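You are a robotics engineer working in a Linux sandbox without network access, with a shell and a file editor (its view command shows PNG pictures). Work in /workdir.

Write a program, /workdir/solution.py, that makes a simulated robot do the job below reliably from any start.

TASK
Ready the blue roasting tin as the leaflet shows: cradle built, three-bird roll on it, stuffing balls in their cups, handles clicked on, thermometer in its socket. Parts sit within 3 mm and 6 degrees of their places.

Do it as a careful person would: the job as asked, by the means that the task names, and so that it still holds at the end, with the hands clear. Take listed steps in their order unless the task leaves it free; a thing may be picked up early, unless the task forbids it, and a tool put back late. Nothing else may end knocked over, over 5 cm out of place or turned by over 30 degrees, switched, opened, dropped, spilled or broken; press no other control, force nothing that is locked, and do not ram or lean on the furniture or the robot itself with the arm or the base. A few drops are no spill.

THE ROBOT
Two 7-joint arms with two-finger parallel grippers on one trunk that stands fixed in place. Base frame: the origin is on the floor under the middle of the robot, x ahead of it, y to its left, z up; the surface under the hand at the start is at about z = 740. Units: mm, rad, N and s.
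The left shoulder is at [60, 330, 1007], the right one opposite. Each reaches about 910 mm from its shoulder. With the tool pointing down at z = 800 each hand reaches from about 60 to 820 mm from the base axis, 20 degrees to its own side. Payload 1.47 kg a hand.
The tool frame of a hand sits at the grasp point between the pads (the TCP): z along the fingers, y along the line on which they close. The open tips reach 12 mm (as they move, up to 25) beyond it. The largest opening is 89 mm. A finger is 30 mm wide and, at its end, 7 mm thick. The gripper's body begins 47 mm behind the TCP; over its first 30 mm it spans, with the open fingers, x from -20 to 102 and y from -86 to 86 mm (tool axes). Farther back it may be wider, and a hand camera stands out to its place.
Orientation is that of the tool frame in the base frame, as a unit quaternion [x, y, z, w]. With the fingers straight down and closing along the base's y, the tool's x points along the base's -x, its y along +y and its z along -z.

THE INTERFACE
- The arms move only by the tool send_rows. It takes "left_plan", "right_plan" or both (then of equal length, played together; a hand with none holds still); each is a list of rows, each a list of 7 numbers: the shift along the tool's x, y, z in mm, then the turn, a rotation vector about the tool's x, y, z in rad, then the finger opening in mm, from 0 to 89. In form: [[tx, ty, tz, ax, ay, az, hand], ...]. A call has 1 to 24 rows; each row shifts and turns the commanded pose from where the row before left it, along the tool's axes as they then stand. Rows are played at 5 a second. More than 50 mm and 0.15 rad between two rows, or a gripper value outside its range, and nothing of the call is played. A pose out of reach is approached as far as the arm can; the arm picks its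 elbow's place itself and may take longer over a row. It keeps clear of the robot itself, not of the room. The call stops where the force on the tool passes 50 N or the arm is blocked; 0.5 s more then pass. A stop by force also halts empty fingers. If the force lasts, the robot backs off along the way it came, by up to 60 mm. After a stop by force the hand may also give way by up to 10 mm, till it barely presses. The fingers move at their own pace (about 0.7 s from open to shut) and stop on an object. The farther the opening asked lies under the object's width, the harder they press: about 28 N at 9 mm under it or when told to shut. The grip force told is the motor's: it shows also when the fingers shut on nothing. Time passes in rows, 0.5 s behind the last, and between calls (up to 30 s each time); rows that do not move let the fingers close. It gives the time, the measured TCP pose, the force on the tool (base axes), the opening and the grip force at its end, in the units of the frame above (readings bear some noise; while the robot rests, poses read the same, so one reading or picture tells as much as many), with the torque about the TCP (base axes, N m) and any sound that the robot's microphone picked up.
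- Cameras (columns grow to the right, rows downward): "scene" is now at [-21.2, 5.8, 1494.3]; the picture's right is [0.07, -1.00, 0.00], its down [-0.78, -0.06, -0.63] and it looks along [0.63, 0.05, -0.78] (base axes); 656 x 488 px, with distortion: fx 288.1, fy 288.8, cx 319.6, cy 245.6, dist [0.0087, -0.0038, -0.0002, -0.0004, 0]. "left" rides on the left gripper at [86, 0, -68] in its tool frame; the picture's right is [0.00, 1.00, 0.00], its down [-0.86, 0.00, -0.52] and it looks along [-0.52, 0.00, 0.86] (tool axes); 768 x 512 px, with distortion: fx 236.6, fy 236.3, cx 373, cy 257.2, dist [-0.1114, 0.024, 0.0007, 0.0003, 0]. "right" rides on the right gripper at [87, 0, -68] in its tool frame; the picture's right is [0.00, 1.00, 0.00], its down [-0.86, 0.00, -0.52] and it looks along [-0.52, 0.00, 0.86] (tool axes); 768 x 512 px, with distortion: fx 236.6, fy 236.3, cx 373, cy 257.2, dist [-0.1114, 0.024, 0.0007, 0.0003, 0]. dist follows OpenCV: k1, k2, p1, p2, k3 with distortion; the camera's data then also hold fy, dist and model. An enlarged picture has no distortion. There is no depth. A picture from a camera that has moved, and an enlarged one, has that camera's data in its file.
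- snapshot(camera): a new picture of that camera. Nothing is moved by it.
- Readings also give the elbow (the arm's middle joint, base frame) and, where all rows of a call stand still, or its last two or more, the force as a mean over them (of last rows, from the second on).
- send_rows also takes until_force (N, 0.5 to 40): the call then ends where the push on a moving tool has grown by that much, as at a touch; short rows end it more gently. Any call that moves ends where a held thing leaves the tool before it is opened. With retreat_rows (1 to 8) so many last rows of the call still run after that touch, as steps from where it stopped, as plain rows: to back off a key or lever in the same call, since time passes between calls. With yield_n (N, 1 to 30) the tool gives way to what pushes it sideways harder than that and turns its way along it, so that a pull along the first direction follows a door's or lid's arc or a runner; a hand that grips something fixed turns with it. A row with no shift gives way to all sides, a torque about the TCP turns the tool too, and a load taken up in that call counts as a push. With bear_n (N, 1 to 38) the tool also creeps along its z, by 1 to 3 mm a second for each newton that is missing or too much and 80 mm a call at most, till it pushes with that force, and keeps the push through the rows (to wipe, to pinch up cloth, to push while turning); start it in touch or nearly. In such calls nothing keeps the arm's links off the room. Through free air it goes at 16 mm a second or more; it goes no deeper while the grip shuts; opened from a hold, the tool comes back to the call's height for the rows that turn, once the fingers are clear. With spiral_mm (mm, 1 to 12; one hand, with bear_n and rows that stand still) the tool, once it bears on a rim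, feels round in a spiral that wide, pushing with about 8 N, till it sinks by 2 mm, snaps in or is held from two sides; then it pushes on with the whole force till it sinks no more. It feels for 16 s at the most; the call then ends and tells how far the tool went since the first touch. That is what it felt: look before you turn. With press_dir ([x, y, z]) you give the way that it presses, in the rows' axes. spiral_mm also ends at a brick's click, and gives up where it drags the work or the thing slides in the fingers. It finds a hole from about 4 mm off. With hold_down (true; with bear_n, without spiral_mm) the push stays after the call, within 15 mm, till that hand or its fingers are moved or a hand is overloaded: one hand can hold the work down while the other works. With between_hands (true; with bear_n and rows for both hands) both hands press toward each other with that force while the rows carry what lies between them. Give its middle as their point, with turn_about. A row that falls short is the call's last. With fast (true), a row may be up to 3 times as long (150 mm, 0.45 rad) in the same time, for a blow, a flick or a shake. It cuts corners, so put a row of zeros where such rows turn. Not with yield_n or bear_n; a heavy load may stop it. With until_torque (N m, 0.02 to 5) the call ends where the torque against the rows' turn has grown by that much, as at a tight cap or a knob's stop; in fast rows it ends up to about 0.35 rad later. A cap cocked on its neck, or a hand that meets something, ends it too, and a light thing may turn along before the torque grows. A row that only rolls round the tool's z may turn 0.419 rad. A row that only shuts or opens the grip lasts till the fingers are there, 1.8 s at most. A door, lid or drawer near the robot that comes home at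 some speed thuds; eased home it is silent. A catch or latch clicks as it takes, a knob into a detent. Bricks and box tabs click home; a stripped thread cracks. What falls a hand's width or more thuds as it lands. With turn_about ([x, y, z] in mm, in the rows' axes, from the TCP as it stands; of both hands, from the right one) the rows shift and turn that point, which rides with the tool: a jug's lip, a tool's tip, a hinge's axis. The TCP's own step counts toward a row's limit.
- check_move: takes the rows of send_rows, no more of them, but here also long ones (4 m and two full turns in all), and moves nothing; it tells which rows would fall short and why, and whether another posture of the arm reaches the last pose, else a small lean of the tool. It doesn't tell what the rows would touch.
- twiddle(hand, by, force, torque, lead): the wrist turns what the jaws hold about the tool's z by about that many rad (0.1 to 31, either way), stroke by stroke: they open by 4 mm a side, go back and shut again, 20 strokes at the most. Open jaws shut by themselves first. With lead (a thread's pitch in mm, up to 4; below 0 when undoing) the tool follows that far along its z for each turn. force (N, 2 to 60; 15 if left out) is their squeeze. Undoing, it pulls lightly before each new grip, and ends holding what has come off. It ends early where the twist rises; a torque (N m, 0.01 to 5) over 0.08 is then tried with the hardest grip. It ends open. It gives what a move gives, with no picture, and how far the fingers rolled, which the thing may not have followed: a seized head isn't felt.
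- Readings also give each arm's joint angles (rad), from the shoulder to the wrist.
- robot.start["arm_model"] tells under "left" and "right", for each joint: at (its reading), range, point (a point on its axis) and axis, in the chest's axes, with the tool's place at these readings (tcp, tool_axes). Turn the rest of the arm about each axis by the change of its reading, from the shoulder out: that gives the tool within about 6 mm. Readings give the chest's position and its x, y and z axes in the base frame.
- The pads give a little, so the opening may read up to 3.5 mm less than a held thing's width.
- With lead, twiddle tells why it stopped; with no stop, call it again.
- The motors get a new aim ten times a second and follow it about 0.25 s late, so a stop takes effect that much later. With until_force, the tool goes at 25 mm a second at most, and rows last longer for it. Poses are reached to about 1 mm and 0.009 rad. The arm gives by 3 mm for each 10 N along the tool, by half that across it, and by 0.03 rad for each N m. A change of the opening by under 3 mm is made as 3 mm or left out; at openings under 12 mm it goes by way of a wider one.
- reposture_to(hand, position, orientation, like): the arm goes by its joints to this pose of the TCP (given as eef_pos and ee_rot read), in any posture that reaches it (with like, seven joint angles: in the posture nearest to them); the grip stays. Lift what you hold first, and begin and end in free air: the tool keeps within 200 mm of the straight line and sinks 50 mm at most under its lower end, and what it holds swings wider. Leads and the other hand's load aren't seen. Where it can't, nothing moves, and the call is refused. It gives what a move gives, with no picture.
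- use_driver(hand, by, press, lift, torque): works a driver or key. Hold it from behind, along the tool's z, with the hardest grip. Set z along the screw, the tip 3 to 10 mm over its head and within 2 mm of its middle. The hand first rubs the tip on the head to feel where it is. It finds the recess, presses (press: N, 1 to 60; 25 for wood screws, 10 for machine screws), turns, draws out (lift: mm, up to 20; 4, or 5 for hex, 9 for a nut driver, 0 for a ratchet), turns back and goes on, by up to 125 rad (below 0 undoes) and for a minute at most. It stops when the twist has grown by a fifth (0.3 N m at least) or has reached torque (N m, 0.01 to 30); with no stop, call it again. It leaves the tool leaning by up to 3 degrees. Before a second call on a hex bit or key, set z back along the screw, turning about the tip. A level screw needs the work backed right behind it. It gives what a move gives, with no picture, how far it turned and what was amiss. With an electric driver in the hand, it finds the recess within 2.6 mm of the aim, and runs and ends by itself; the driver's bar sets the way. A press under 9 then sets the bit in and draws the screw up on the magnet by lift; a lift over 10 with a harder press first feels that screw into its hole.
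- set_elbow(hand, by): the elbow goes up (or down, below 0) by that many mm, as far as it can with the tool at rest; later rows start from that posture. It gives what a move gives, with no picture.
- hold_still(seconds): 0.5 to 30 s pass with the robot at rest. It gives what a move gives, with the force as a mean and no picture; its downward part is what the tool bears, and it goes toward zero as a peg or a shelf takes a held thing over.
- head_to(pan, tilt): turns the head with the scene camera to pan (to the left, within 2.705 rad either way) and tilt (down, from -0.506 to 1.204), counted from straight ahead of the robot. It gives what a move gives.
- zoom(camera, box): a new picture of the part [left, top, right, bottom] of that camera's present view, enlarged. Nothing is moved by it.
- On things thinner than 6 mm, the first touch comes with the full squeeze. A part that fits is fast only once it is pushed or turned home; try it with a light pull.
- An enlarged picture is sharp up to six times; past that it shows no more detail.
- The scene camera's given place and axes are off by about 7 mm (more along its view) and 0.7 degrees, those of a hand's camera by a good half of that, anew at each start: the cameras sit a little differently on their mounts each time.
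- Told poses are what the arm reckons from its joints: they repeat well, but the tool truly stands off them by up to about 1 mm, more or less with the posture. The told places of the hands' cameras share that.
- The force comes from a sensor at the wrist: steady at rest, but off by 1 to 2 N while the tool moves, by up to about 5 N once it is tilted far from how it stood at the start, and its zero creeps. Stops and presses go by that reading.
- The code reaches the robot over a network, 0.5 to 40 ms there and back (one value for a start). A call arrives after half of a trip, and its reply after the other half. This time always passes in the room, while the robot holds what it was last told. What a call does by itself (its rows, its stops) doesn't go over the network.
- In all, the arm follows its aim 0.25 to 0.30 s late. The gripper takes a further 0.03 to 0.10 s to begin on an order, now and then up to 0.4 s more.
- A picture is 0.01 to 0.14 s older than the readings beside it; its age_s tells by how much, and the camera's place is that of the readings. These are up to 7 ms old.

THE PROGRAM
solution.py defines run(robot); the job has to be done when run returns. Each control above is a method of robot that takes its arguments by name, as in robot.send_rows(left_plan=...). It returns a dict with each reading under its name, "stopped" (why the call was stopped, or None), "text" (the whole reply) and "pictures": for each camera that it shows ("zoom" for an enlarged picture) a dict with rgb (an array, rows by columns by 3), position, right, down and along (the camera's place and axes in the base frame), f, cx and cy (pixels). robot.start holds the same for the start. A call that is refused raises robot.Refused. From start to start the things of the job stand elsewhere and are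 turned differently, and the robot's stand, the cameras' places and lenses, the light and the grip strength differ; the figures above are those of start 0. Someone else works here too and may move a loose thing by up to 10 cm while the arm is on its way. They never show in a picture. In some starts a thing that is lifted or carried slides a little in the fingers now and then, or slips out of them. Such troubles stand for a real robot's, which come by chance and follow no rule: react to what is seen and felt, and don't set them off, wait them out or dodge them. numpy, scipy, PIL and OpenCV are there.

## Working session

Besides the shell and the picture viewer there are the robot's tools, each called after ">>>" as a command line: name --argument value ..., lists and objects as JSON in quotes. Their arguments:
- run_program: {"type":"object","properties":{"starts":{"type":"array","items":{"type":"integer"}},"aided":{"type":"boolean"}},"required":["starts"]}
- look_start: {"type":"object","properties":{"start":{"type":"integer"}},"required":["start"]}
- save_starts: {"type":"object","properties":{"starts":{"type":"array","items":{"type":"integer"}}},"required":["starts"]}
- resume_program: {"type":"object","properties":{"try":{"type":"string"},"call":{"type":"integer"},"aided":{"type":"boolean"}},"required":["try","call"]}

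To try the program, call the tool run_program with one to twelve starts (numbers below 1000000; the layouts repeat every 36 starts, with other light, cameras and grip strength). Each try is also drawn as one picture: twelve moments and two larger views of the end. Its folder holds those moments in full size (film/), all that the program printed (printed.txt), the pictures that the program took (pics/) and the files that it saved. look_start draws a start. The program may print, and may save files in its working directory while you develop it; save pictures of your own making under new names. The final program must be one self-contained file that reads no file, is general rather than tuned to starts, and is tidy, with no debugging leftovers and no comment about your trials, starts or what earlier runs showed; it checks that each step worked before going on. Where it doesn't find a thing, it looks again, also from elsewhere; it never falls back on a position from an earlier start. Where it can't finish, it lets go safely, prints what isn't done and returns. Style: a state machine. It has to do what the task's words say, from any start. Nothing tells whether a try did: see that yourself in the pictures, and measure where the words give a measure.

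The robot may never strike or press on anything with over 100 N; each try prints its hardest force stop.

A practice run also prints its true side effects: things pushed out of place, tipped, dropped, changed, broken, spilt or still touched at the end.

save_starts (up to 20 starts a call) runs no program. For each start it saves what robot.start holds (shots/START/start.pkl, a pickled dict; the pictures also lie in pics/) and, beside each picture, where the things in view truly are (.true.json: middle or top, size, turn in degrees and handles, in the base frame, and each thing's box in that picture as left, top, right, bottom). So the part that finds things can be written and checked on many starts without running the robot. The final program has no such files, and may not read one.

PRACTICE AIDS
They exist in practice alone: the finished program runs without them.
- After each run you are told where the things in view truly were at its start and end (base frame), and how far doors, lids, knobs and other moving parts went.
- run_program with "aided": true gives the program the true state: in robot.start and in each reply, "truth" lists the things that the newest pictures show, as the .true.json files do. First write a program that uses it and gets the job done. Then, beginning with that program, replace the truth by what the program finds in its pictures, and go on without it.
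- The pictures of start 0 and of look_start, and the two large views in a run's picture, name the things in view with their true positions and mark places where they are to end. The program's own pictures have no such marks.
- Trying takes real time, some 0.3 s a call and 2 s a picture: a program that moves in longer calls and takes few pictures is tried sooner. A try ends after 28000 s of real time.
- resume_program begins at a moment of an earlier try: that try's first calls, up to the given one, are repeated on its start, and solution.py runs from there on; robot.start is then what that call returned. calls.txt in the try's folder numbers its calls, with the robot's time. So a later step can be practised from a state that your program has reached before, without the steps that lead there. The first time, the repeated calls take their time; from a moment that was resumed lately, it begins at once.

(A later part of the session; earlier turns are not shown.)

```bash
cd /workdir && cat src/80_job.py
```

```text
# ---------------------------------------------------------------- the job

PATIENCE, TOLERANCE = 8, 2.1
PATIENCE = 5  #dev
ROUND_THE_TIN = [(0, 0), (-240, 130), (-240, -130), (0, 280), (0, -280), (170, 130), (170, -130), (-240, 360), (-240, -360)]
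PROBES = [(0.0, 0.0)] + [radius * turn(Z, angle)[:2, 0] for radius, step in ((1.6, 60), (3.1, 36))
                         for angle in range(0, 360, step)]


class State(Enum):
    START = auto()
    CALIBRATE = auto()
    SURVEY = auto()
    SEARCH = auto()
    CONFIRM = auto()
    CHOOSE = auto()
    AIM = auto()
    DRAG = auto()
    GRASP = auto()
    LIFT = auto()
    CARRY = auto()
    SEAT = auto()
    RELEASE = auto()
    CLICK = auto()
    CHECK = auto()
    INSPECT = auto()
    RECOVER = auto()
    FINISH = auto()
    DONE = auto()


def round_about(thing, margin):
    """Points that frame a thing in a picture."""
    skin = thing.kind.shape.skin
    return carry(thing.pose, list(itertools.product(*zip(skin.min(0) - margin, skin.max(0) + margin))))


def squared_up(T):
    """The pose (tool frame) of a part, once the pads have pressed its sides flat against them."""
    normal = T[:3, np.abs(T[1, :3]).argmax()]
    out = twist([0, 0, 0, *np.degrees(np.cross(normal * np.sign(normal[1]), Y))]) @ T
    out[:3, 3] = T[:3, 3]
    return out


class Job:
    """The state machine. Each state is a method that returns the next state; a Setback leads to RECOVER.

    setbacks, and shifts of parts on the table, are counted since the last part went in. seen is the held part's pose as
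    the hand's camera last had it. leads are spots near which a missing part may be, and suspects may be such parts."""

    def __init__(self, robot):
        self.robot = robot
        self.hands = [Hand(robot, "left"), Hand(robot, "right")]
        self.scene = Camera(robot, "scene")
        self.world = World(tuple(self.hands))
        self.move = self.seen = self.trouble = None
        self.calibrated, self.setbacks, self.shifts = False, 0, 0
        self.inspections, self.leads, self.suspects = [], [], []

    def run(self, state=State.START):
        while state is not State.DONE:
            log("==", state.name); checkpoint(self, state)  #dev
            try:
                state = getattr(self, state.name.lower())()
            except Exception as setback:
                if not isinstance(setback, Setback): import traceback; traceback.print_exc()  #dev
                log("SETBACK", setback); print("setback in", state.name, setback)  #dev
                self.trouble, state = setback, State.FINISH if state is State.RECOVER else State.RECOVER

    # ------------------------------------------------------------ moving and looking

    @property
    def hand(self):
        return self.hands[0]

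    def use(self, hand):
        """Makes this the working hand, with the other one out of the way."""
        if hand is not self.hand:
            self.park()
            self.world.move_tin(self.world.tin.pose @ inverse(self.hand.bias) @ hand.bias)
            self.hands.reverse()

    def swing(self, goal):
        if not self.hand.swing_to(goal):
            raise Setback("the arm was stopped on its way")

    def park(self):
        if not self.hand.parked:
            self.travel(self.hand.gate)
            self.swing(self.hand.rest)
            self.hand.parked = True

    def travel(self, goal):
        """Takes the working hand to goal on a clear path."""
        hand, held, clutter = self.hand, self.world.held, self.world.clutter()
        if hand.parked:
            hand.parked = False
            self.swing(hand.gate)
        if goal is hand.aim:
            return
        legs = plan_path(hand, goal, clutter, carry(held.pose, held.kind.shape.skin[::2]) if held else None)
        if legs is None:
            raise Setback("there is no clear way for the arm")
        for stretch in stretches(legs, 50 if clutter.round_arm(hand.side, goal) > 45 else 25):
            hand.raise_elbow(min(clutter.round_arm(hand.side, T) for leg in stretch for T in leg))
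            if not hand.follow(stretch, 160 if held else 220):
                raise Setback("the arm was stopped on its way")
        hand.raise_elbow(clutter.round_arm(hand.side, goal))

    def overview(self):
        self.park()
        pose, pictures = camera_pose(self.scene.lens), []
        for xs, ys in itertools.product(((150, 530), (530, 930)), ((-520, -140), (-140, 240), (240, 640))):
            pictures.append(self.scene.picture(pose, list(itertools.product(xs, ys, (TABLE, TABLE + 40)))))
        return Overview(from_above(pictures, (120, -560), (1000, 700)))

    def beside(self, hover, step):
        """A free pose about step (tool axes) from hover, on either side; hover itself if there is none."""
        hand, clutter = self.hand, self.world.clutter()
        poses = (raised(hover, up) @ shift(*np.multiply(step, share)) for up in (0, 20) for share in (1, -1, 0.6, -0.6))
        return next((T for T in poses if strain(hand.side, T) < 9 and clutter.round(hand.side, T, hand.opening) > 12),
                    hover)

    def look(self, points, *poses):
        pictures = []
        for T in poses:
            self.travel(T)
            pictures.append(self.hand.picture(points))
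        return pictures

    def find_tin_in(self, picture, span):
        T = self.world.fit([picture], self.world.tin, span)
        if T is None:
            raise Setback("the tin isn't where it was")
        return T

    def sight_tin(self, pictures):
        """Blends these pictures into what is known of the tin's pose (if it has moved, they alone count).

        The cameras' poses are then shifted to match, so that the pictures measure against the tin."""
        world = self.world
        T = world.fit(pictures, world.tin, [6, 6, 1, 0.2, 0.2, 2])
        if T is None or support(pictures, TIN.shape, T) < 0.45:
            raise Setback("the tin isn't where it was")
        change = untwist(inverse(world.tin.pose) @ T)
        world.sightings = 1 if np.linalg.norm(change[:2]) > 4 or abs(change[5]) > 1.2 else world.sightings + 1
        world.move_tin(world.tin.pose @ twist(change * max(1 / world.sightings, 0.4)))
        for picture in pictures:
            picture.pose = world.tin.pose @ inverse(T) @ picture.pose

    # ------------------------------------------------------------ states: getting to know the table

    def start(self):
        for hand in self.hands:
            hand.parked = hand.parked or (hand.swing_to(hand.gate) and hand.swing_to(hand.rest))
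        view = self.overview()
        self.world.room.pose = self.world.find_room(view.picture, 170)
        self.world.find_leaflets(view)
        self.world.find_tin(view)
        return State.CALIBRATE

    def calibrate(self):
        """Corrects the mounts of all cameras by their views of the tin, and measures where the side wall stands."""
        world, tin, reckoned = self.world, self.world.tin, {}
        corner = carry(world.room.pose, [(-40, 40, 0), (-40, -400, 0), (550, 40, 0)])
        for hand in world.hands:
            self.use(hand)
            hand.opening, views = 89.0, []
            for distance, twist_by in ((280, 0), (240, 75), (240, -75)):
                T = viewpoint(hand, world.clutter(), tin.pose[:3, 3], distance, twist_by)
                if T is not None:
                    picture, = self.look(np.r_[round_about(tin, 25), carry(T, FINGERS.points)], T)
                    slide = 18 if views else 48
                    views.append((picture, self.find_tin_in(picture, [slide, slide, 16, 0.7, 0.7, 3])))
                    world.move_tin(views[-1][1])
            if not views:
                raise Setback("the tin is out of reach")
            fingers = finger_views([picture for picture, _ in views])
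            hand.camera.mount, off, tip = calibrate(
                (TIN.shape, [20, 20, 0, 0.2, 0.2, 3], [(picture, tin.pose, T) for picture, T in views]),
                (FINGERS, [0.3, 0.3, 0.3, 0, 0, 0], fingers))
            proofs = [support([picture], TIN.shape, tin.pose @ off) for picture, _ in views]
            proofs.append(np.mean([support([picture], FINGERS, tool @ tip) for picture, tool, _ in fingers]))
            log("mount", hand.name, untwist(hand.camera.mount), pv(tin.pose @ off), "tip", tip[:3, 3], np.round(proofs, 2))  #dev
            if min(proofs) < 0.45 or np.linalg.norm(tip[:3, 3]) > 5:
                raise Setback("the views of the tin and of the fingers don't agree")
            world.move_tin(tin.pose @ off)
            hand.move_tip(tip)
            reckoned[hand] = tin.pose
            if hand.side > 0:
                world.room.pose = world.find_room(*self.look(corner, hand.gate), 45)
        for hand in world.hands:
            hand.bias = inverse(tin.pose) @ reckoned[hand]
        self.park()
        of_tin, of_room = (self.scene.picture(camera_pose(self.scene.lens), points) for points in (round_about(tin, 50), corner))
        self.scene.mount, *_ = calibrate(
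            (TIN.shape, [0.3, 0.3, 0.3, 0.05, 0.05, 0.1], [(of_tin, tin.pose, self.find_tin_in(of_tin, [48, 48, 0, 0, 0, 3]))]),
            (ROOM.shape, [1, 1, 0.3, 0, 0, 0.1], [(of_room, world.room.pose, world.find_room(of_room, 45))]))
        log("mount scene", untwist(self.scene.mount))  #dev
        self.calibrated, world.sightings = True, 1
        return State.SURVEY

    def survey(self):
        world, view = self.world, self.overview()
        world.find_leaflets(view)
        world.find_tin(view)
        world.forget_absent(view)
        self.suspects += world.find_parts(view)
        self.leads += list(world.tin.pose[:2, 3] + ROUND_THE_TIN)
        return State.CARRY if world.held else State.CHOOSE

    def look_round(self, point, distance, frame):
        """Pictures of the points in frame, from several sides of point, with the handiest hand; none if it is out of reach."""
        for hand in sorted(self.hands, key=lambda hand: np.linalg.norm(point - shoulder(hand.side)) - 150 * (hand is self.hand)):
            twists = np.array([65, 0, -65]) + (0, 0, 25, -25)[self.setbacks % 4]
            poses = [viewpoint(hand, self.world.clutter(), point, distance, twist_by) for twist_by in twists]
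            poses = [T for T in poses if T is not None]
            if len(poses) > 1:
                self.use(hand)
                hand.opening = 89.0
                return self.look(frame, *poses)
        return []

    @property
    def certainty(self):
        """The proof at which a part that was missing counts as found."""
        return 0.52 - 0.02 * self.setbacks

    def search(self):
        """Looks at the table round the next lead, for all that is missing or has shifted."""
        world, point = self.world, np.r_[self.leads.pop(0)[:2], TABLE]
        pictures = self.look_round(point, 290, point + list(itertools.product((-170, 170), (-170, 170), [0])))
        if pictures:
            log("searching", point, [p.number for p in pictures]); _SEARCHES.append((_plain(self, {}, self.robot), point, [(p.number, p.pose, p.tool, p.fingers) for p in pictures])); pickle.dump(_SEARCHES, open("searches.pkl", "wb"))  #dev
            world.take_stock(pictures)
            for kind in PARTS:
                self.suspects += world.find_strays(pictures, kind, point, 190, self.certainty + 0.08)
        return State.CHOOSE

    def confirm(self):
        """Takes a close look at what may be a missing part."""
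        thing = self.suspects.pop(0)
        point = thing.pose[:3, 3]
        pictures = self.look_round(point, 230, round_about(thing, 35)) if self.world.missing(thing.kind) else []
        if pictures:
            log("searching", point, [p.number for p in pictures], "close", thing.kind.name); _SEARCHES.append((_plain(self, {}, self.robot), point, [(p.number, p.pose, p.tool, p.fingers) for p in pictures])); pickle.dump(_SEARCHES, open("searches.pkl", "wb"))  #dev
            self.world.find_strays(pictures, thing.kind, point, 35, self.certainty)
        return State.CHOOSE

    def choose(self):
        world = self.world
        if self.suspects:
            return State.CONFIRM
        if self.leads and any(map(world.missing, PARTS)):
            return State.SEARCH
        world.adopt()
        place, self.leads = world.due(), []
        stage = place and place.kind
        if stage in (ROLL, HANDLE, None) and stage not in self.inspections:
            self.inspections.append(stage)
            return State.INSPECT
        if not place:
            return State.FINISH
        things = [thing for thing in world.loose if thing.kind is place.kind]
        if world.missing(place.kind) and not (things and self.setbacks > 1):
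            raise Setback(f"a {place.kind.name} is not in sight")
        if self.shifts > PATIENCE:
            raise Setback(f"shifting the {place.kind.name} doesn't bring it within reach")
        astray = [thing for thing in things if world.in_tin(thing.pose[:3, 3])]
        self.move = plan_step(world, self.hands, astray or things, place) or plan_step(world, self.hands, things, place)
        if not self.move:
            self.lose_sight_of((astray or things)[0], "can't be brought to its place")
        log("move", self.move.hand.name, place.kind.name, pv(self.move.pick), "->", pv(self.move.put), self.move.place is not None)  #dev
        return State.AIM

    # ------------------------------------------------------------ states: taking a part

    def lose_sight_of(self, thing, why="isn't where it was"):
        self.world.loose.remove(thing)
        self.world.doubts.append(thing)
        self.leads.append(thing.pose[:3, 3])
        raise Setback(f"the {thing.kind.name} {why}")

    def aim(self):
        world, thing, hover = self.world, self.move.thing, backed(self.move.pick)
        self.use(self.move.hand)
        self.hand.opening = self.move.opening
        pictures = self.look(round_about(thing, 22), self.beside(hover, thing.kind.sidestep), hover)
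        spans = level_span(thing.pose, 10, 6, 3, 1), level_span(thing.pose, 6, 4, 6, 8)
        T = world.fit(pictures, thing, *spans, moves=thing.kind.alike)
        if T is None:
            self.lose_sight_of(thing)
        thing.pose = T
        planned, self.move = self.move, plan_step(world, [self.hand], [thing], world.due())
        if not self.move or (planned.grip and not self.move.grip):
            self.shifts += 1
            return State.CHOOSE
        return State.GRASP if self.move.grip else State.DRAG

    def approach(self):
        """Brings the open fingers to the move's pick pose, with a last look at the part on the way."""
        hand, move, thing = self.hand, self.move, self.move.thing
        hand.opening = move.opening
        if max(apart(hand.aim, backed(move.pick))) > 8:
            self.travel(backed(move.pick))
        hand.go(backed(move.pick, 32))
        pictures = [hand.picture(round_about(thing, 15))]
        if self.world.share_shown(pictures, thing) > 0.35:
< truncated lines 310-316 >
...g on their way down")

    def drag(self):
        hand, move = self.hand, self.move
        self.approach()
        for _ in range(6):
            if not hand.feel(raised(move.put, hand.aim[2, 3] - move.put[2, 3]), 25, 14):
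                break
        hand.go(backed(hand.aim))
        self.world.loose.remove(move.thing)
        self.leads.append(move.put[:3, 3])
        self.shifts += 1
        return State.SURVEY

    def grasp(self):
        world, hand, move, kind = self.world, self.hand, self.move, self.move.thing.kind
        self.approach()
        if move.grip.sink and not hand.stopped:
            hand.feel(backed(move.pick, -move.grip.sink), 3, 1.5)
        if kind.squeeze:
            hand.pinch(move.grip.width - kind.bite, kind.squeeze)
        else:
            hand.open_to(move.grip.width - kind.bite)
        if not self.gripping():
            hand.open_to(move.opening)
            hand.go(backed(move.pick))
            raise Setback(f"the fingers missed the {kind.name}")
        world.loose.remove(move.thing)
        world.held = held = Thing(kind, inverse(hand.pose) @ move.pick @ inverse(move.grip.pose))
        log("held", untwist(held.pose @ move.grip.pose))  #dev
        held.pose[1, 3] = inverse(move.grip.pose)[1, 3] if kind is FRAME else 0.0
        if kind in (FRAME, HANDLE) or move.grip.rough:
            held.pose = squared_up(held.pose)
        if kind is not BALL:
            self.seen = self.fit_held(self.picture_held(), held.pose, (2.5, 1.5, 2.5), (0.7, 1.5, 0.7))
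        return State.LIFT

    def gripping(self):
        """Whether the fingers bear on the part. A light squeeze is noisy and lags behind a slip, so it is then read again."""
        hand = self.hand
        if hand.squeeze < 0.5 or hand.slipped:
            hand.play([hand.aim])
        return 2.5 < hand.gap < self.move.grip.width + 3 and hand.squeeze >= 0.5

    def picture_held(self):
        held = self.world.held
        return self.hand.picture(round_about(Thing(held.kind, self.hand.pose @ held.pose), 10))

    def fit_held(self, picture, pose, slides, turns):
        """The held part's pose in the tool frame as the picture has it, within slides and turns (tool axes) of pose."""
        kind, axes = self.world.held.kind, np.abs(pose[:3, :3].T).round(1)
        T = self.world.fit([picture], Thing(kind.squashed or kind, picture.tool @ pose), np.r_[axes @ slides, axes @ turns])
        if T is not None: log("  in hand", untwist(inverse(picture.tool) @ T @ self.move.grip.pose))  #dev
        return pose if T is None else inverse(picture.tool) @ T

    def has_slid(self):
        """Whether the held part has moved in the fingers since it was last seen; if so, its pose is corrected."""
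        held = self.world.held
        if not self.gripping():
            raise Setback(f"the {held.kind.name} has slipped out of the fingers")
        if held.kind is BALL:
            return False
        picture, shape = self.picture_held(), (held.kind.squashed or held.kind).shape
        poses = [self.seen, self.fit_held(picture, self.seen, (5, 0, 5), (0, 5, 0)),
                 self.fit_held(picture, self.seen, (15, 0, 15), (0, 25, 0))]
        proofs = [support([picture], shape, picture.tool @ pose) for pose in poses]
        log("  slid?", np.round(proofs, 2))  #dev
        if max(proofs) < 0.3 and self.move.place:
            raise Setback(f"the {held.kind.name} isn't where it was in the fingers")
        now = poses[np.argmax(proofs - np.array([0, 0.08, 0.13]))]
        if now is self.seen:
            return False
        log("SLID", untwist(now @ inverse(self.seen))); print("slid", held.kind.name, untwist(now @ inverse(self.seen)).round(1))  #dev
        held.pose, self.seen = now @ inverse(self.seen) @ held.pose, now
        return True

    def lift(self):
        """Lifts the part. One that is caught, or is slipping but still held, is set down again to be taken afresh."""
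        hand, held, low = self.hand, self.world.held, self.hand.aim
        if hand.go(raised(low, 50), 60):
            self.has_slid()
            return State.CARRY
        if not self.gripping():
            raise Setback(f"the {held.kind.name} didn't come up")
        print("put back", held.kind.name); log("PUT BACK")  #dev
        hand.feel(low, 15, 2.5)
        held.pose, self.move.place = inverse(hand.pose) @ self.move.thing.pose, None
        return State.RELEASE

    # ------------------------------------------------------------ states: putting it in its place

    def goal_aside(self):
        """Where to lay the held part down on the table, or None. Fingers that reach under it let go of it a little higher."""
        world, move, held = self.world, self.move, self.world.held
        hanging = self.hand.aim @ held.pose
        hanging[:3, 3] = 0, 0, -(held.kind.shape.skin @ hanging[2, :3]).min()
        others = (rest_spots(world, held, lay) for lay in (*held.kind.lays, hanging))
        for spots in itertools.chain([move.stopover], others):
            goals = [raised(T @ twin, by) for T in spots for twin in held.kind.twins for by in (0, 2.5, 5, 9)]
            goal = plan_put(world, self.hand, move.grip.width, goals) if goals else None
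            if goal is not None:
                return goal
        return None

    def carry(self):
        world, hand, move, held = self.world, self.hand, self.move, self.world.held
        seat = None if move.grip.rough else plan_put(world, hand, move.grip.width, seats(world, world.due()))
        if seat is None and move.place:
            hand.failures.append(move.put)
        aside = self.goal_aside() if seat is None or self.setbacks % 3 == 2 else None
        goal, move.place = (seat, world.due()) if aside is None else (aside, None)
        if goal is None:
            raise Setback(f"there is nowhere to put the {held.kind.name}")
        move.put = goal @ inverse(held.pose)
        self.travel(raised(move.put, 50))
        if move.place:
            on_tin = inverse(world.tin.pose) @ goal
            self.sight_tin([hand.picture(round_about(world.tin, 10))])
            goal = world.tin.pose @ on_tin
            if held.kind is HANDLE:
                goal = self.over_pegs(goal)
        if self.has_slid():
            return State.CARRY
        move.put = goal @ inverse(held.pose)
        return State.SEAT

    def over_pegs(self, goal):
        """A handle's goal, set over the pegs of its frame as they stand: a frame can lean in its slot."""
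        world, hover = self.world, self.hand.aim
        frame = min((part for part in world.placed if part.kind is FRAME), key=lambda part: apart(part.pose, goal)[0])
        pictures = self.look(round_about(frame, 8), self.beside(hover, (0, 45, 0)), self.beside(hover, (0, -45, 0)))
        self.travel(hover)
        T = world.fit(pictures, frame, [2, 2, 2, 0.3, 3, 0.6])
        if T is None:
            raise Setback("a frame isn't in its slot")
        return flat(*carry(T, (0, 0, 87))[:2], goal[2, 3], yaw_of(goal) + wrap(yaw_of(T) - yaw_of(frame.pose)))

    def seat(self):
        hand, move, kind = self.hand, self.move, self.world.held.kind
        if not move.place:
            hand.feel(raised(move.put, 7), 25, 4)
        elif kind is FRAME:
            self.tip_in()
        elif kind in (HANDLE, THERMOMETER):
            self.enter(raised(move.put, move.place.entry + 3), 9)
        elif kind is BALL:
            if self.enter(raised(move.put, 24), 19):
                hand.feel(raised(move.put, 5), 3, 2)
        else:
            hand.settle(raised(move.put, move.place.entry + 4))
        if not (move.place and kind is HANDLE):
            hand.feel(raised(hand.aim, move.put[2, 3] - hand.aim[2, 3] - 2.5), *{BALL: (3, 2), ROLL: (3, 3)}.get(kind, (5, 5)))
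        height = hand.pose[2, 3] - move.put[2, 3]
        log("seat height", height, "error", hand.pose[:2, 3] - move.put[:2, 3])  #dev
        if not self.gripping():
            raise Setback(f"the {kind.name} has slipped out of the fingers")
        if move.place and height > (4 if kind is FRAME else 7):
            raise Setback(f"the {kind.name} doesn't go down into its place")
        if move.place and kind is THERMOMETER:
            deeper = (raised(move.put, -depth) for depth in (18, 12, 6))
            hand.feel(next((T for T in deeper if self.world.clutter().round_hand(T, hand.gap + 6) > 1.5), hand.aim), 8, 4)
        return State.RELEASE

    def enter(self, above, depth):
        """Lowers the held part from above by depth; where it is stopped, tries again to the side. True if it had to."""
        hand = self.hand
        for probe in PROBES:
            hand.settle(shift(*probe) @ above)
            if not hand.feel(raised(hand.aim, -depth), 3, 5):
                log("entered at", probe)  #dev
                return any(probe)
            hand.go(raised(hand.aim, above[2, 3] - hand.aim[2, 3]), 30)
            if not self.gripping():
                break
        raise Setback(f"the {self.world.held.kind.name} doesn't find its way in")

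    def tip_in(self):
        """Enters a frame in its slot: one corner first, along to the slot's end, and then the other corner."""
        hand, held = self.hand, self.world.held
        frame = self.move.put @ held.pose
        end = -np.sign(frame[:3, 1] @ (frame[:3, 3] - shoulder(hand.side)))

        def tool(inset, height, tilt):
            corner = shift(0, end * 57.8)
            return frame @ corner @ shift(0, -end * inset, height) @ turn(X, -end * tilt) @ inverse(held.pose @ corner)

        self.enter(tool(2.5, 23, 3.5), 8.5)
        correction = shift(*(hand.aim[:3, 3] - tool(2.5, 14.5, 3.5)[:3, 3]))
        hand.feel(correction @ tool(-1.5, 14.5, 3.5), 3, 2.5)
        correction = shift(*(hand.aim[:3, 3] - tool(0, 14.5, 3.5)[:3, 3]))
        hand.feel(correction @ tool(0, 14.5, 0), 6, 6)
        log("tipped in", correction[:3, 3], hand.pose[2, 3] - self.move.put[2, 3])  #dev

    def release(self):
        world, hand, move = self.world, self.hand, self.move
        move.thing.pose, world.held = hand.pose @ world.held.pose, None
        world.loose.append(move.thing)
        hand.open_to(move.grip.width + move.thing.kind.slack)
        hand.go(backed(hand.aim, 25), 40)
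        hand.go(backed(hand.aim, 45))
        if move.place:
            return State.CLICK if move.thing.kind is HANDLE else State.CHECK
        if move.thing.kind is HANDLE:
            move.thing.pose = flat(*move.thing.pose[:2, 3], TABLE, yaw_of(move.thing.pose)) @ FACE_UP
        self.shifts += 1
        self.setbacks += self.setbacks % 3 == 2
        return State.CHOOSE

    def click(self):
        """Presses a handle home with the shut fingers: at its middle, and if need be toward each end."""
        hand, hover, handle = self.hand, self.hand.aim, self.move.thing
        lowest = carry(hover, (-13 * np.clip(10 * hover[2, 0], -1, 1), 0, fingertips(0)))
        hand.open_to(0)
        for along in (0, 35, -35):
            above = shift(*(carry(handle.pose, (along, 0, 12)) - lowest)) @ hover
            hand.go(above)
            clicked = hand.feel(raised(above, -14), 5, 4) and (hand.snapped or hand.press(32))
            log("click", clicked, hand.pose[2, 3] - above[2, 3])  #dev
            hand.go(above, 40)
            if clicked:
                break
        hand.opening = self.move.opening
        hand.go(hover)
        handle.pose = raised(handle.pose, -self.move.place.drop)
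        if not clicked:
            raise Setback("the handle doesn't click on")
        return State.CHECK

    def check(self):
        hover, place = self.hand.aim, self.move.place
        self.world.install(self.move.thing, place)
        pictures = self.look(round_about(self.world.tin, 10), hover, self.beside(hover, place.kind.sidestep))
        self.sight_tin(pictures)
        if not self.world.verify(pictures, place, TOLERANCE + 0.2 * self.setbacks):
            self.leads.append(self.world.tin.pose[:3, 3])
            raise Setback(f"the {place.kind.name} doesn't sit right")
        self.setbacks = self.shifts = 0
        return State.CHOOSE

    def inspect(self):
        """Another look at the uppermost parts, which only lie in their places and could have been shifted since."""
        world, hand = self.world, self.hand
        poses = (viewpoint(hand, world.clutter(), carry(world.tin.pose, (x, 0, 20)), 250) for x in (-50, 50))
        pictures = self.look(round_about(world.tin, 10), *(T for T in poses if T is not None))
        if pictures:
            self.sight_tin(pictures)
            bare = any(thing.kind is ROLL and not world.in_tin(thing.pose[:3, 3]) for thing in world.loose)
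            topped = any(part.kind is HANDLE for part in world.placed)
            world.verify_shown(pictures, (FRAME, ROD) if bare else (ROLL, BALL), 4.2 if topped else 3.0)
            self.leads.append(world.tin.pose[:3, 3])
        return State.CHOOSE

    # ------------------------------------------------------------ states: trouble, and the end

    def recover(self):
        world, hand, slipping = self.world, self.hand, self.hand.slipped
        self.setbacks += 1
        if self.move:
            self.move.hand.failures += [self.move.put] if world.held else [self.move.pick]
        if not hand.parked and hand.aim[2, 3] < TABLE + 150:
            hand.feel(within_reach(hand.side, raised(hand.aim, 40)), 25, 15)
        dropped = world.held and not self.gripping()
        if dropped:
            print("LOST", world.held.kind.name, hand.pose[:3, 3].round(), _CALLS[0]); log("LOST", world.held.kind.name)  #dev
            world.held, self.leads = None, [hand.pose[:3, 3]]
        if self.setbacks > PATIENCE:
            return State.FINISH
        if not self.calibrated:
            return State.START
        if dropped:
            return State.INSPECT
        if world.held and slipping:
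            return State.CARRY
        return State.CHOOSE if self.leads and not world.held else State.SURVEY

    def finish(self):
        world, hand = self.world, self.hand
        if world.held:
            with suppress(Exception):
                goal = self.goal_aside()
                self.travel(tool_pose((*free_spots(world)[0], 900), 0) if goal is None
                            else raised(goal @ inverse(world.held.pose), 30))
            with suppress(Exception):
                if not hand.parked:
                    hand.feel(raised(hand.aim, TABLE - carry(hand.aim, world.held.skin)[:, 2].min()), 15, 4)
                    hand.open_to(self.move.opening)
                    hand.go(backed(hand.aim))
                    world.held = None
        with suppress(Exception):
            self.park()
        undone = Counter(place.kind.name for place in world.places if not place.part)
        if undone:
            print(f"Stopped because {self.trouble}. Not in place:", ", ".join(f"{n} x {name}" for name, n in undone.items()))
        return State.DONE


def run(robot):
    Job(robot).run()
```

```bash
cd /workdir && cat src/50_hand.py && cat src/27_kinds.py | sed -n 1,193p
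```

```text
# ---------------------------------------------------------------- cameras and hands

class Camera:
    """Takes enlarged pictures; mount corrects the camera's told pose."""

    def __init__(self, robot, name):
        self.robot, self.name = robot, name
        self.lens = robot.start["pictures"][name]
        self.mount = np.eye(4)

    def picture(self, pose, points):
        """A picture that holds the points, with the camera at pose.

        The place told with a picture stands a little off the arm's readings, so the one derived from these is kept."""
        size = np.array(self.lens["rgb"].shape[1::-1])
        local = carry(inverse(pose @ self.mount), points)
        plane = (local[:, :2] / np.maximum(local[:, 2:], 10)).clip(-1.6, 1.6)
        square = (plane ** 2).sum(1, keepdims=True).clip(0, 2.5)
        k1, k2 = self.lens.get("dist", (0, 0))[:2]
        pixels = self.lens["f"] * plane * (1 + k1 * square + k2 * square ** 2) + [self.lens["cx"], self.lens["cy"]]
        low, high = pixels.min(0).clip(0, size), pixels.max(0).clip(0, size)
        half = size * np.clip(((high - low) / size).max(), 1 / 6, 0.98) / 2
        middle = ((low + high) / 2).clip(half, size - half)
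        box = [int(v) for v in np.r_[middle - half, middle + half]]
        data = self.robot.zoom(camera=self.name, box=box)["pictures"]["zoom"]
        picture = Picture(dict(data, position=pose[:3, 3]), self.mount)
        _CALLS[1] += 1; picture.number = _CALLS[1] - 1; _CALLS[0] += 1; log("    zoom", picture.number, box)  #dev
        return picture


def paced(path, speed):
    """One pose a row along the path; fast moves ease in and out."""
    steps = np.array([untwist(inverse(A) @ B) for A, B in zip(path, path[1:])])
    lengths = np.maximum(np.linalg.norm(steps[:, :3], axis=1), 5.5 * np.linalg.norm(steps[:, 3:], axis=1)) + 1e-6
    marks = np.r_[0, np.cumsum(lengths)]
    pace = np.ones(int(np.ceil(marks[-1] * 5 / speed)))
    if speed > 60 and marks[-1] > 8:
        pace = np.r_[0.25, 0.6, pace[1:], 0.6, 0.25]
    poses = []
    for mark in np.cumsum(pace) / pace.sum() * marks[-1]:
        k = min(np.searchsorted(marks, mark), len(steps)) - 1
        poses.append(path[k] @ twist(steps[k] * (mark - marks[k]) / lengths[k]))
    return poses


class Hand:
    """One arm with its gripper and camera. aim is the commanded pose, pose the measured one.

    rest is out of the head's view of the table. The arm gets there by its joints from gate, where the upper arm stands
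    upright, which keeps the elbow off the wall. failures are poses at which something went wrong. tip is where the fingers truly stand in the
    told tool frame, and bias is how far off this arm reckons the tin."""

    def __init__(self, robot, name):
        self.robot, self.name = robot, name
        self.side = 1 if name == "left" else -1
        self.camera, self.tip = Camera(robot, name), np.eye(4)
        self.note(robot.start)
        self.aim, self.opening = self.pose, min(self.gap, 89.0)
        self.parked, self.failures, self.bias = False, [], np.eye(4)
        self.camera_on_tool = inverse(self.pose) @ camera_pose(self.camera.lens)
        self.rest = tool_pose(parking_place(self.side), 0)
        self.gate = tool_pose((520, 200 * self.side, 1100), 0)

    def note(self, reply):
        def read(key):
            return np.array(reply[f"{self.name}_{key}"], float)

        told = shift(*read("eef_pos"))
        told[:3, :3] = Rotation.from_quat(read("ee_rot")).as_matrix()
        self.pose = told @ self.tip
        self.force, self.torque, self.joints = read("ft_force"), read("wrist_torque"), read("joint angles")
        self.gap, self.squeeze, self.elbow = float(read("finger_gap")), float(read("gripper_force")), read("elbow")
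        self.stopped = reply["stopped"]
        self.slipped = "left the tool" in (self.stopped or "")
        self.snapped = any(line.startswith("heard") and "snap" in line for line in reply["text"].splitlines())
        log_reply(self, reply)  #dev

    def move_tip(self, by):
        self.tip, self.pose, self.aim = self.tip @ by, self.pose @ by, self.aim @ by
        self.camera_on_tool = inverse(by) @ self.camera_on_tool

    def play(self, poses, **options):
        """Passes through the poses, one a row. False if the move was cut short."""
        for first in range(0, len(poses), 24):
            path = [self.aim, *poses[first:first + 24]]
            steps = [untwist(inverse(A) @ B) for A, B in zip(path, path[1:])]
            told = (untwist(self.tip @ twist(step) @ inverse(self.tip)) for step in steps)
            rows = [[*step[:3].tolist(), *np.radians(step[3:]).tolist(), float(self.opening)] for step in told]
            log("play", len(rows), options)  #dev
            self.aim = path[-1]  #dev
            self.note(self.robot.send_rows(**{self.name + "_plan": rows}, **options))
            self.aim = path[-1]
            if self.stopped:
                passed = (A @ twist(step * share) for A, step in zip(path, steps) for share in np.linspace(0, 1, 21))
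                self.aim = min(passed, key=lambda T: sum(apart(T, self.pose)))
            if self.stopped or "until_force" not in options:
                self.track()
            if self.stopped:
                return False
        return True

    def track(self):
        """Rows are relative, so aim can drift from what the arm is really told: this keeps it near the measured pose."""
        error = untwist(inverse(self.aim) @ self.pose).reshape(2, 3)
        excess = (np.linalg.norm(error, axis=1, keepdims=True) - [[1.0], [0.55]]).clip(0)
        self.aim = self.aim @ twist((unit(error) * excess).ravel())

    def follow(self, legs, speed=200.0, **options):
        """Moves along the legs (lists of poses) at up to speed, in mm/s."""
        poses = [self.aim]
        for leg in legs:
            poses += paced([poses[-1], *leg], speed)
        return self.play(poses[1:] + poses[-1:] * (not options), **options)

    def go(self, T, speed=120.0, **options):
        return self.follow([[T]], speed, **options)

    def feel(self, T, speed, force):
        """Moves to T, unless it meets something first. True if it did."""
        speed = max(speed, apart(self.aim, T)[0] / 4.6)
        return not self.go(T, speed, until_force=force)

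    def press(self, force):
        """Pushes straight down in short steps till something snaps or the force is reached, and eases off again.

        The arm gives outward as it pushes, so the aim is drawn in to match. True if something snapped."""
        aim, start, free, snapped = self.aim, self.pose[:3, 3], self.force, False
        outward = unit((start - shoulder(self.side))[:2])
        for _ in range(16):
            if snapped or self.force[2] - free[2] > force:
                break
            aside = 0.3 * (self.force - free)[:2] - 0.5 * (self.pose[:3, 3] - start)[:2] - 0.75 * outward
            self.play([shift(*aside, -2.5) @ self.aim], until_force=40)
            snapped = self.snapped
        self.follow([[raised(aim, self.pose[2, 3] - start[2])]], 30, until_force=40)
        return snapped

    def settle(self, T, within=0.25):
        """Goes to T and corrects what the arm falls short by sideways."""
        self.go(T, 60)
        for _ in range(4):
            error = T[:2, 3] - self.pose[:2, 3]
            if np.linalg.norm(error) > within:
                self.go(shift(*0.8 * error) @ self.aim)

    def open_to(self, opening):
        self.opening = float(np.clip(opening, 0, 89))
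        self.play([self.aim])

    def pinch(self, opening, squeeze):
        """Shuts the fingers on something soft, a little farther each time, till they hold it steadily with that squeeze."""
        for _ in range(5):
            self.open_to(opening)
            for _ in range(4):
                gap, force = self.gap, self.squeeze
                if self.play([self.aim]) and abs(self.gap - gap) < 0.6 and abs(self.squeeze - force) < 1.6:
                    break
            if self.squeeze > squeeze:
                break
            self.open_to(opening + 3.5)
            opening -= 1.1

    def swing_to(self, T):
        """Goes to T by the joints, into the elbow-up posture."""
        try:
            self.note(self.robot.reposture_to(hand=self.name, position=(T @ inverse(self.tip))[:3, 3].tolist(),
                                              orientation=Rotation.from_matrix(T[:3, :3]).as_quat().tolist(),
                                              like=posture(self.side, T)[0].tolist()))
        except self.robot.Refused as refusal:
            log("REFUSED", refusal)  #dev
            return False
        self.aim = self.pose if self.stopped else T
        return not self.stopped

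    def raise_elbow(self, room):
        """Brings the elbow back up if it has drifted too far for an arm with that much room."""
        if np.linalg.norm(self.elbow - posture(self.side, self.aim)[1]) > np.clip(room - 20, 22, 70):
            log("elbow", room)  #dev
            self.swing_to(self.aim)

    def picture(self, points):
        """A picture of the points. It also tells where the tool stood, and the fingers as solids."""
        picture = self.camera.picture(self.pose @ self.camera_on_tool, points)
        picture.tool = picture.told @ inverse(self.camera_on_tool)
        fingers = Shape(mesh=100.0)
        for (low, high), k in itertools.product(finger_boxes(self.gap), (1, -1)):
            fingers.box(low * [1, k, 1], high * [1, k, 1])
        picture.screens = picture.fingers = list(fingers.solids_at(picture.tool))
        return picture


def fingertips(gap):
    """How far the fingertips reach beyond the tool's origin at an opening."""
    return np.sqrt(55 ** 2 - (gap / 2 - 9) ** 2) - 30


@dataclass(eq=False)
class Grip:
    """A pose of the tool in a thing's frame, and how wide it leaves the thing. A rough grip only serves to shift it.

    The fingers go deeper by sink unless they touch the floor first, as their rounded ends would squeeze a thin thing out."""

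    pose: np.ndarray
    width: float
    cost: float = 0.0
    rough: bool = False
    sink: float = 0.0


@dataclass(eq=False)
class Kind:
    """A sort of thing.

    rests: the ways it lies on a floor at z = 0, under the sign by which it is then first noticed.
    period: the turn on the floor after which it looks the same. proof: the least support that counts as seen.
    twins: moves that leave it the same. The fingers come wider than a grip's width by margin, shut under it by bite and let
    go by slack. squeeze: the light grip force that food is held with. squashed: how it looks in the fingers, if they change it.
    sidestep leads from one close look at it to the next (tool axes). tumbles: more ways it may lie after a fall.
    lays: the ways it is laid down on the table between two moves, the handiest first; its last rest if none are given.
    alike: moves after which it looks much the same from above.
    leeway: how much farther than usual it may seem off its place, where it is hard to measure or its seat holds it."""

    name: str
    shape: Shape
    rests: dict
    period: float
    colour: str = ""
    proof: float = 0.4
    count: int = 1
    twins: list = ()
    grips: list = ()
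    margin: float = 10.0
    bite: float = 10.0
    slack: float = 10.0
    squeeze: float = None
    squashed: "Kind" = None
    spin_axis: int = None
    sidestep: tuple = (0, 45, 0)
    tumbles: list = ()
    lays: list = ()
    alike: list = ()
    leeway: float = 0.0

    def __post_init__(self):
        self.lays = self.lays or [T for some in self.rests.values() for T in some][-1:]

    def locate(self, pictures, T, span, grain=0.7):
        span = np.array(span, float)
        if self is BALL:
            return locate_ball(pictures, T, span)
        if self.spin_axis is not None:
            span[3 + self.spin_axis] = 0
        return locate(pictures, self.shape, T, span, grain)


@dataclass(eq=False)
class Thing:
    kind: Kind
    pose: np.ndarray

    @property
    def skin(self):
        return carry(self.pose, self.kind.shape.skin)

    @property
    def solids(self):
        return self.kind.shape.solids_at(self.pose)


def grips(width, depth, pitches=(0,), rolls=(0,), offsets=(0,), alongs=(0,), at=np.eye(4), cost=0.0, rough=False, sink=0.0):
    """Grips from above that close along y, the fingertips depth beyond the point at.

    alongs move that point along the thing's x, and offsets move the fingers along the tool's."""
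    return [Grip(at @ shift(along) @ turn(X, 180) @ turn(Y, pitch) @ turn(X, roll) @ shift(offset, 0, depth - fingertips(width)),
                 width, cost + 0.03 * abs(offset + along) + 0.01 * abs(roll), rough, sink)
            for pitch, roll, offset, along in itertools.product(pitches, rolls, offsets, alongs)]


def spins(axis, angles, flips=(np.eye(4),)):
    return [turn(axis, angle) @ flip for angle in angles for flip in flips]


def handle_grips(pitch, roll):
    """Rough grips all along a handle, with the lowest corner of the open fingers just over the floor."""
    slope = np.abs((turn(Y, pitch) @ turn(X, roll))[2, :3])
    return grips(18, min((6 - slope[:2] @ (15, 21)) / slope[2], 0), (pitch,), (roll,), alongs=(0, 28, -28, 52, -52),
                 at=shift(pitch / 3), cost=0.02 * abs(pitch) + 0.05 * abs(roll), rough=True, sink=2)


HANDLE_SLANTS = [*itertools.product((0, 20, -20, 35, -35), (0, 10, -10)), (50, 0), (-50, 0), (0, 17), (0, -17)]
FINGERS, IN_STAND = fingers_shape(), shift(0, 0, 68)
FACE_UP, ABOUT_TO_FALL_FACE_UP = shift(0, 0, 7.5), shift(0, 0, 13) @ turn(X, 40)
POST_GRIPS = [grip for y, k, (pitch, z, offset, depth) in itertools.product((52.3, -52.3), (1, -1), (
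    (0, 62, 0, 4), (25, 66, 0, 8), (45, 63, -15, 3), (55, 64, -15, 2.6), (80, 66, 0, -0.5), (100, 66, 0, -0.5),
    (120, 56, 15, 2.4), (135, 56, 15, 3)))
    for grip in grips(11, depth, (k * pitch,), offsets=(k * offset,), at=shift(0, y, z), rough=True, sink=2)]
EDGE_GRIPS = [grip for k in (1, -1)
              for grip in grips(42.3, 2, at=shift(0, 0, 21.1) @ turn(Y, 90 * k) @ turn(Z, 90), cost=1.0, rough=True, sink=2)]
ROOM = Kind("table", room_shape(), {}, 360)
LEAFLET = Kind("leaflet", leaflet_shape(), {}, 360)
TIN = Kind("tin", tin_shape(), {"blue": [np.eye(4)]}, 180, "blue", 0.3)
TRAY = Kind("tray", tray_shape(), {"white": [np.eye(4)]}, 90, "white")
STAND = Kind("stand", stand_shape(), {"brown": [np.eye(4)]}, 0, "brown", 0.5)
FRAME = Kind("frame", frame_shape(), {"rack": [shift(0, 0, 8)]}, 180, proof=0.36, count=2, twins=HALF_TURNS,
             grips=grips(6, 0, (0, 8, 16, -8, -16), at=flat(0, 0, 19, 90)) + POST_GRIPS + EDGE_GRIPS, margin=14, slack=14,
             lays=[np.eye(4), shift(0, 0, 3) @ turn(Y, 90)],
             tumbles=[shift(0, 0, z) @ turn(Y, tilt) for z, tilt in ((1, 0), (3, 25), (3, 50), (3, 70), (3.5, 90), (22, 104))])
ROD = Kind("rod", rod_shape(), {"rack": [shift(0, 0, 19.5)], "lines": [shift(0, 0, 6)]}, 180, proof=0.28, count=5,
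           twins=spins(X, range(-30, 31, 5), HALF_TURNS),
           grips=grips(6.5, 7, (0, 10, -10), sink=1.5) + grips(6.5, 4.5, (0, 10, -10, 20, -20), cost=2.0, sink=3)
           + grips(6.5, 4.5, (0, 15, -15), alongs=(20, -20, 40, -40, 60, -60), rough=True, sink=3)
           + grips(6.5, 2, (10, -10), alongs=(0, 40, -40), cost=3.0, rough=True, sink=3),
           margin=9, slack=9, spin_axis=0, tumbles=[shift(0, 0, z) @ turn(Y, tilt) for z, tilt in ((40, 0), (28, 12), (28, -12))])
ROLL = Kind("roll", roll_shape(), {"meat": [shift(0, 0, 28.3)]}, 180, "meat", 0.3,
            twins=spins(X, range(-20, 21, 5), HALF_TURNS),
            grips=grips(46.5, 11) + grips(46.5, 10.3, (10, -10), cost=0.5) + grips(46.5, 9.5, (20, -20), cost=1.5),
            margin=24, bite=1.5, slack=15, squeeze=4.3, spin_axis=0, leeway=1.2, tumbles=[shift(0, 0, 60)],
            alike=[shift(27.4 * strings) for strings in (1, -1, 2, -2)],
            squashed=Kind("squashed roll", squashed_roll_shape(), {}, 180, proof=0.3, spin_axis=0))
BALL = Kind("ball", Sphere(15.5), {"crust": [shift(0, 0, 15.3)]}, 0, "crust", 0.45, count=8,
            twins=spins(Z, range(0, 360, 15)),
            grips=grips(31, 5, (0, 4, 7, 10, 16, 23, 30, -10), (0, 8, -8), (0, 4, -4))
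            + grips(31, 3.5, (0, 4, 7, 10, 20), (15, -15, 21, -21), (0, 4), cost=0.5)
            + grips(31, 5, (38,), rough=True) + grips(31, 3.5, (45, 50, 55), rough=True),
            margin=11, bite=2.6, slack=6, squeeze=2.3, sidestep=(-70, 0, 0), leeway=1.0, tumbles=[shift(0, 0, 50)])
HANDLE = Kind("handle", handle_shape(), {"red": [FACE_UP]}, 180, "red", 0.5, count=2, twins=HALF_TURNS,
              grips=grips(18, 0, (0, 10, -10, 20, -20)) + grips(15, -2.5, (0, 8, -8), at=turn(X, 90), rough=True)
              + [grip for pitch, roll in HANDLE_SLANTS for grip in handle_grips(pitch, roll)],
              slack=5, leeway=np.inf, lays=[FACE_UP, ABOUT_TO_FALL_FACE_UP], alike=[turn(X, 90)],
              tumbles=[shift(0, 0, 9) @ turn(X, 90), *(shift(0, 0, z) @ turn(Y, tilt) for z, tilt in ((45, 0), (25, 15), (25, -15)))])
THERMOMETER = Kind("thermometer", thermometer_shape(),
                   {"corners": [shift(0, 0, 19.4) @ turn(Y, 90), shift(0, 0, 20.5) @ turn(Y, 74.7)]}, 360, proof=0.28,
                   twins=spins(Z, range(0, 360, 10)),
                   grips=grips(39, 6, (0, 10, 20, 30))
                   + grips(39, 7, (-22, -30, -38, -45, -52), offsets=(0, 6), cost=0.5)
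                   + grips(39, 7, (36, 42, 48), offsets=(0, -6, 6), cost=0.5)
                   + grips(39, 5, (60, -60, 75, -75, 90, -90, 105, -105, 120, -120), rough=True)
                   + grips(13, -7, (0, 20, -20), at=turn(X, 90), rough=True)
                   + [grip for z in (-24, -36) for grip in grips(8, 5, (0, 15, -15, 30, -30, 45, -45), (0, 12, -12),
                                                                 at=shift(0, 0, z) @ turn(Y, 90), cost=1.0, rough=True)],
                   margin=11, slack=5, spin_axis=2, leeway=1.5,
                   tumbles=[IN_STAND, shift(0, 0, 6.7) @ turn(Y, 180), shift(0, 0, 25) @ turn(Y, 125)])
PARTS = FRAME, ROD, ROLL, BALL, HANDLE, THERMOMETER


class Rack:
    """The rack in which all the parts of a kind lie side by side: its own kind, their kind as one row, their slots."""

    def __init__(self, kind, shape, slots):
        self.kind, row = Kind("rack", shape, {}, 180), Shape()
        self.slots = [slot @ kind.rests["rack"][0] for slot in slots]
        for slot in self.slots:
            row.add(kind.shape, slot)
        self.row = Kind(kind.name + "s", row, {"rack": [np.eye(4)]}, 180, proof=kind.proof)


RACKS = {FRAME: Rack(FRAME, rack_shape((45, 50), (17, 31), 21), [shift(x) for x in (-24, 24)]),
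         ROD: Rack(ROD, rack_shape((70, 77), (55, 65), 24), [shift(0, y) for y in range(-64, 65, 32)])}


@dataclass(eq=False)
class Place:
    """Where a part belongs in the tin's frame; part is what sits there.

    Where the fingers have no room farther down, the part is let go of drop mm higher. It goes in from entry mm above that."""

    kind: Kind
    pose: np.ndarray
    entry: float
    drop: float = 0.0
    part: Thing = None


def leaflet_steps():
    """The places of all parts, in the leaflet's order. Places in one list may be filled in any order."""
    rods = [Place(ROD, shift(0, y, TIN_FLOOR + z), 14) for y, z in NOTCHES]
    return [[Place(FRAME, shift(x, 0, TIN_FLOOR), 20) for x in (SLOT_X, -SLOT_X)],
            rods[:1], rods[1:3], rods[3:],
            [Place(ROLL, shift(0, 0, TIN_FLOOR + 59.4), 3)],
            [Place(BALL, shift(x, y, TIN_FLOOR + 15.3), 3) for x, y in CUPS],
            [Place(HANDLE, flat(x, 0, TIN_FLOOR + 75.2 + 7.5, 90), 6, 6) for x in (SLOT_X, -SLOT_X)],
            [Place(THERMOMETER, shift(SOCKET_X, 0, TIN_FLOOR + 63.6), 14, 17.4)]]
```

```bash
cd /workdir && for f in runs/07[678]*/trials.txt; do echo $f; cat $f; done; sed -n 305,320p src/80_job.py
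```

```text
runs/076_start178/trials.txt
d 9 to 45 z 786.3 first [46.1  5.5 -0.2  0.1  2.3  1.3] mean [46.   5.1  0.   0.2  2.4  1.4] sd [0.14 0.44 0.1  0.05 0.07 0.  ] 
d 9 to 45 z 786.7 first [46.1  5.3 -0.7  0.   2.6  0.5] mean [45.7  5.2 -0.5 -0.   2.6  0.5] sd [0.   0.24 0.07 0.05 0.05 0.  ] 
d 8 to 45 z 787.7 first [46.4  4.8  0.3 -0.2  1.6  0.7] mean [46.4  5.   0.8 -0.   2.3  0.7] sd [0.   0.37 0.08 0.05 0.19 0.  ] 
d 8 to 45 z 787.5 first [49.   1.3  0.9  0.1  0.1 -0.7] mean [44.1  3.5  0.5  0.1  1.1 -0.3] sd [0.2  0.38 0.16 0.08 0.05 0.  ] EVENT
runs/077_start178/trials.txt
d 9 to 49 z 786.1 first [48.2 12.2  0.2  0.  -0.1  0.8] mean [49.5  3.6  0.2  0.2  0.2  0.7] sd [0.66 1.52 0.21 0.05 0.12 0.05] up 49.0 2.7 -4.1 49.0 1.8 -2.8 False EVENT
runs/078_start178/trials.txt
d 9 to 44.3 z 786.9 first [46.1  6.1 -0.6 -0.1  2.6  1.1] mean [45.7  6.  -0.6 -0.2  2.7  1.1] sd [0.   0.17 0.05 0.05 0.05 0.  ] up 45.7 5.6 -4.3 45.7 5.9 -4.2 True 
d 8 to 44.3 z 786.5 first [40.7 16.2 -1.  -0.1  3.3  1.5] mean [43.9  4.7  0.1  0.3  0.3  0.2] sd [0.47 1.56 0.38 0.05 0.12 0.05] up 43.2 2.2 -4.3 43.2 2.5 -4.2 True EVENT
        if max(apart(hand.aim, backed(move.pick))) > 8:
            self.travel(backed(move.pick))
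        hand.go(backed(move.pick, 32))
        pictures = [hand.picture(round_about(thing, 15))]
        if self.world.share_shown(pictures, thing) > 0.35:
            T = self.world.fit(pictures, thing, level_span(thing.pose, 8, 5))
            if T is None or apart(T, thing.pose)[0] > 4:
                hand.go(backed(move.pick))
                self.lose_sight_of(thing)
        if hand.feel(move.pick, 15, 4) and hand.pose[2, 3] > move.pick[2, 3] + (1.5 if move.grip else 5.5):
            hand.go(backed(move.pick))
            raise Setback("the fingers met something on their way down")

    def drag(self):
        hand, move = self.hand, self.move
        self.approach()
```

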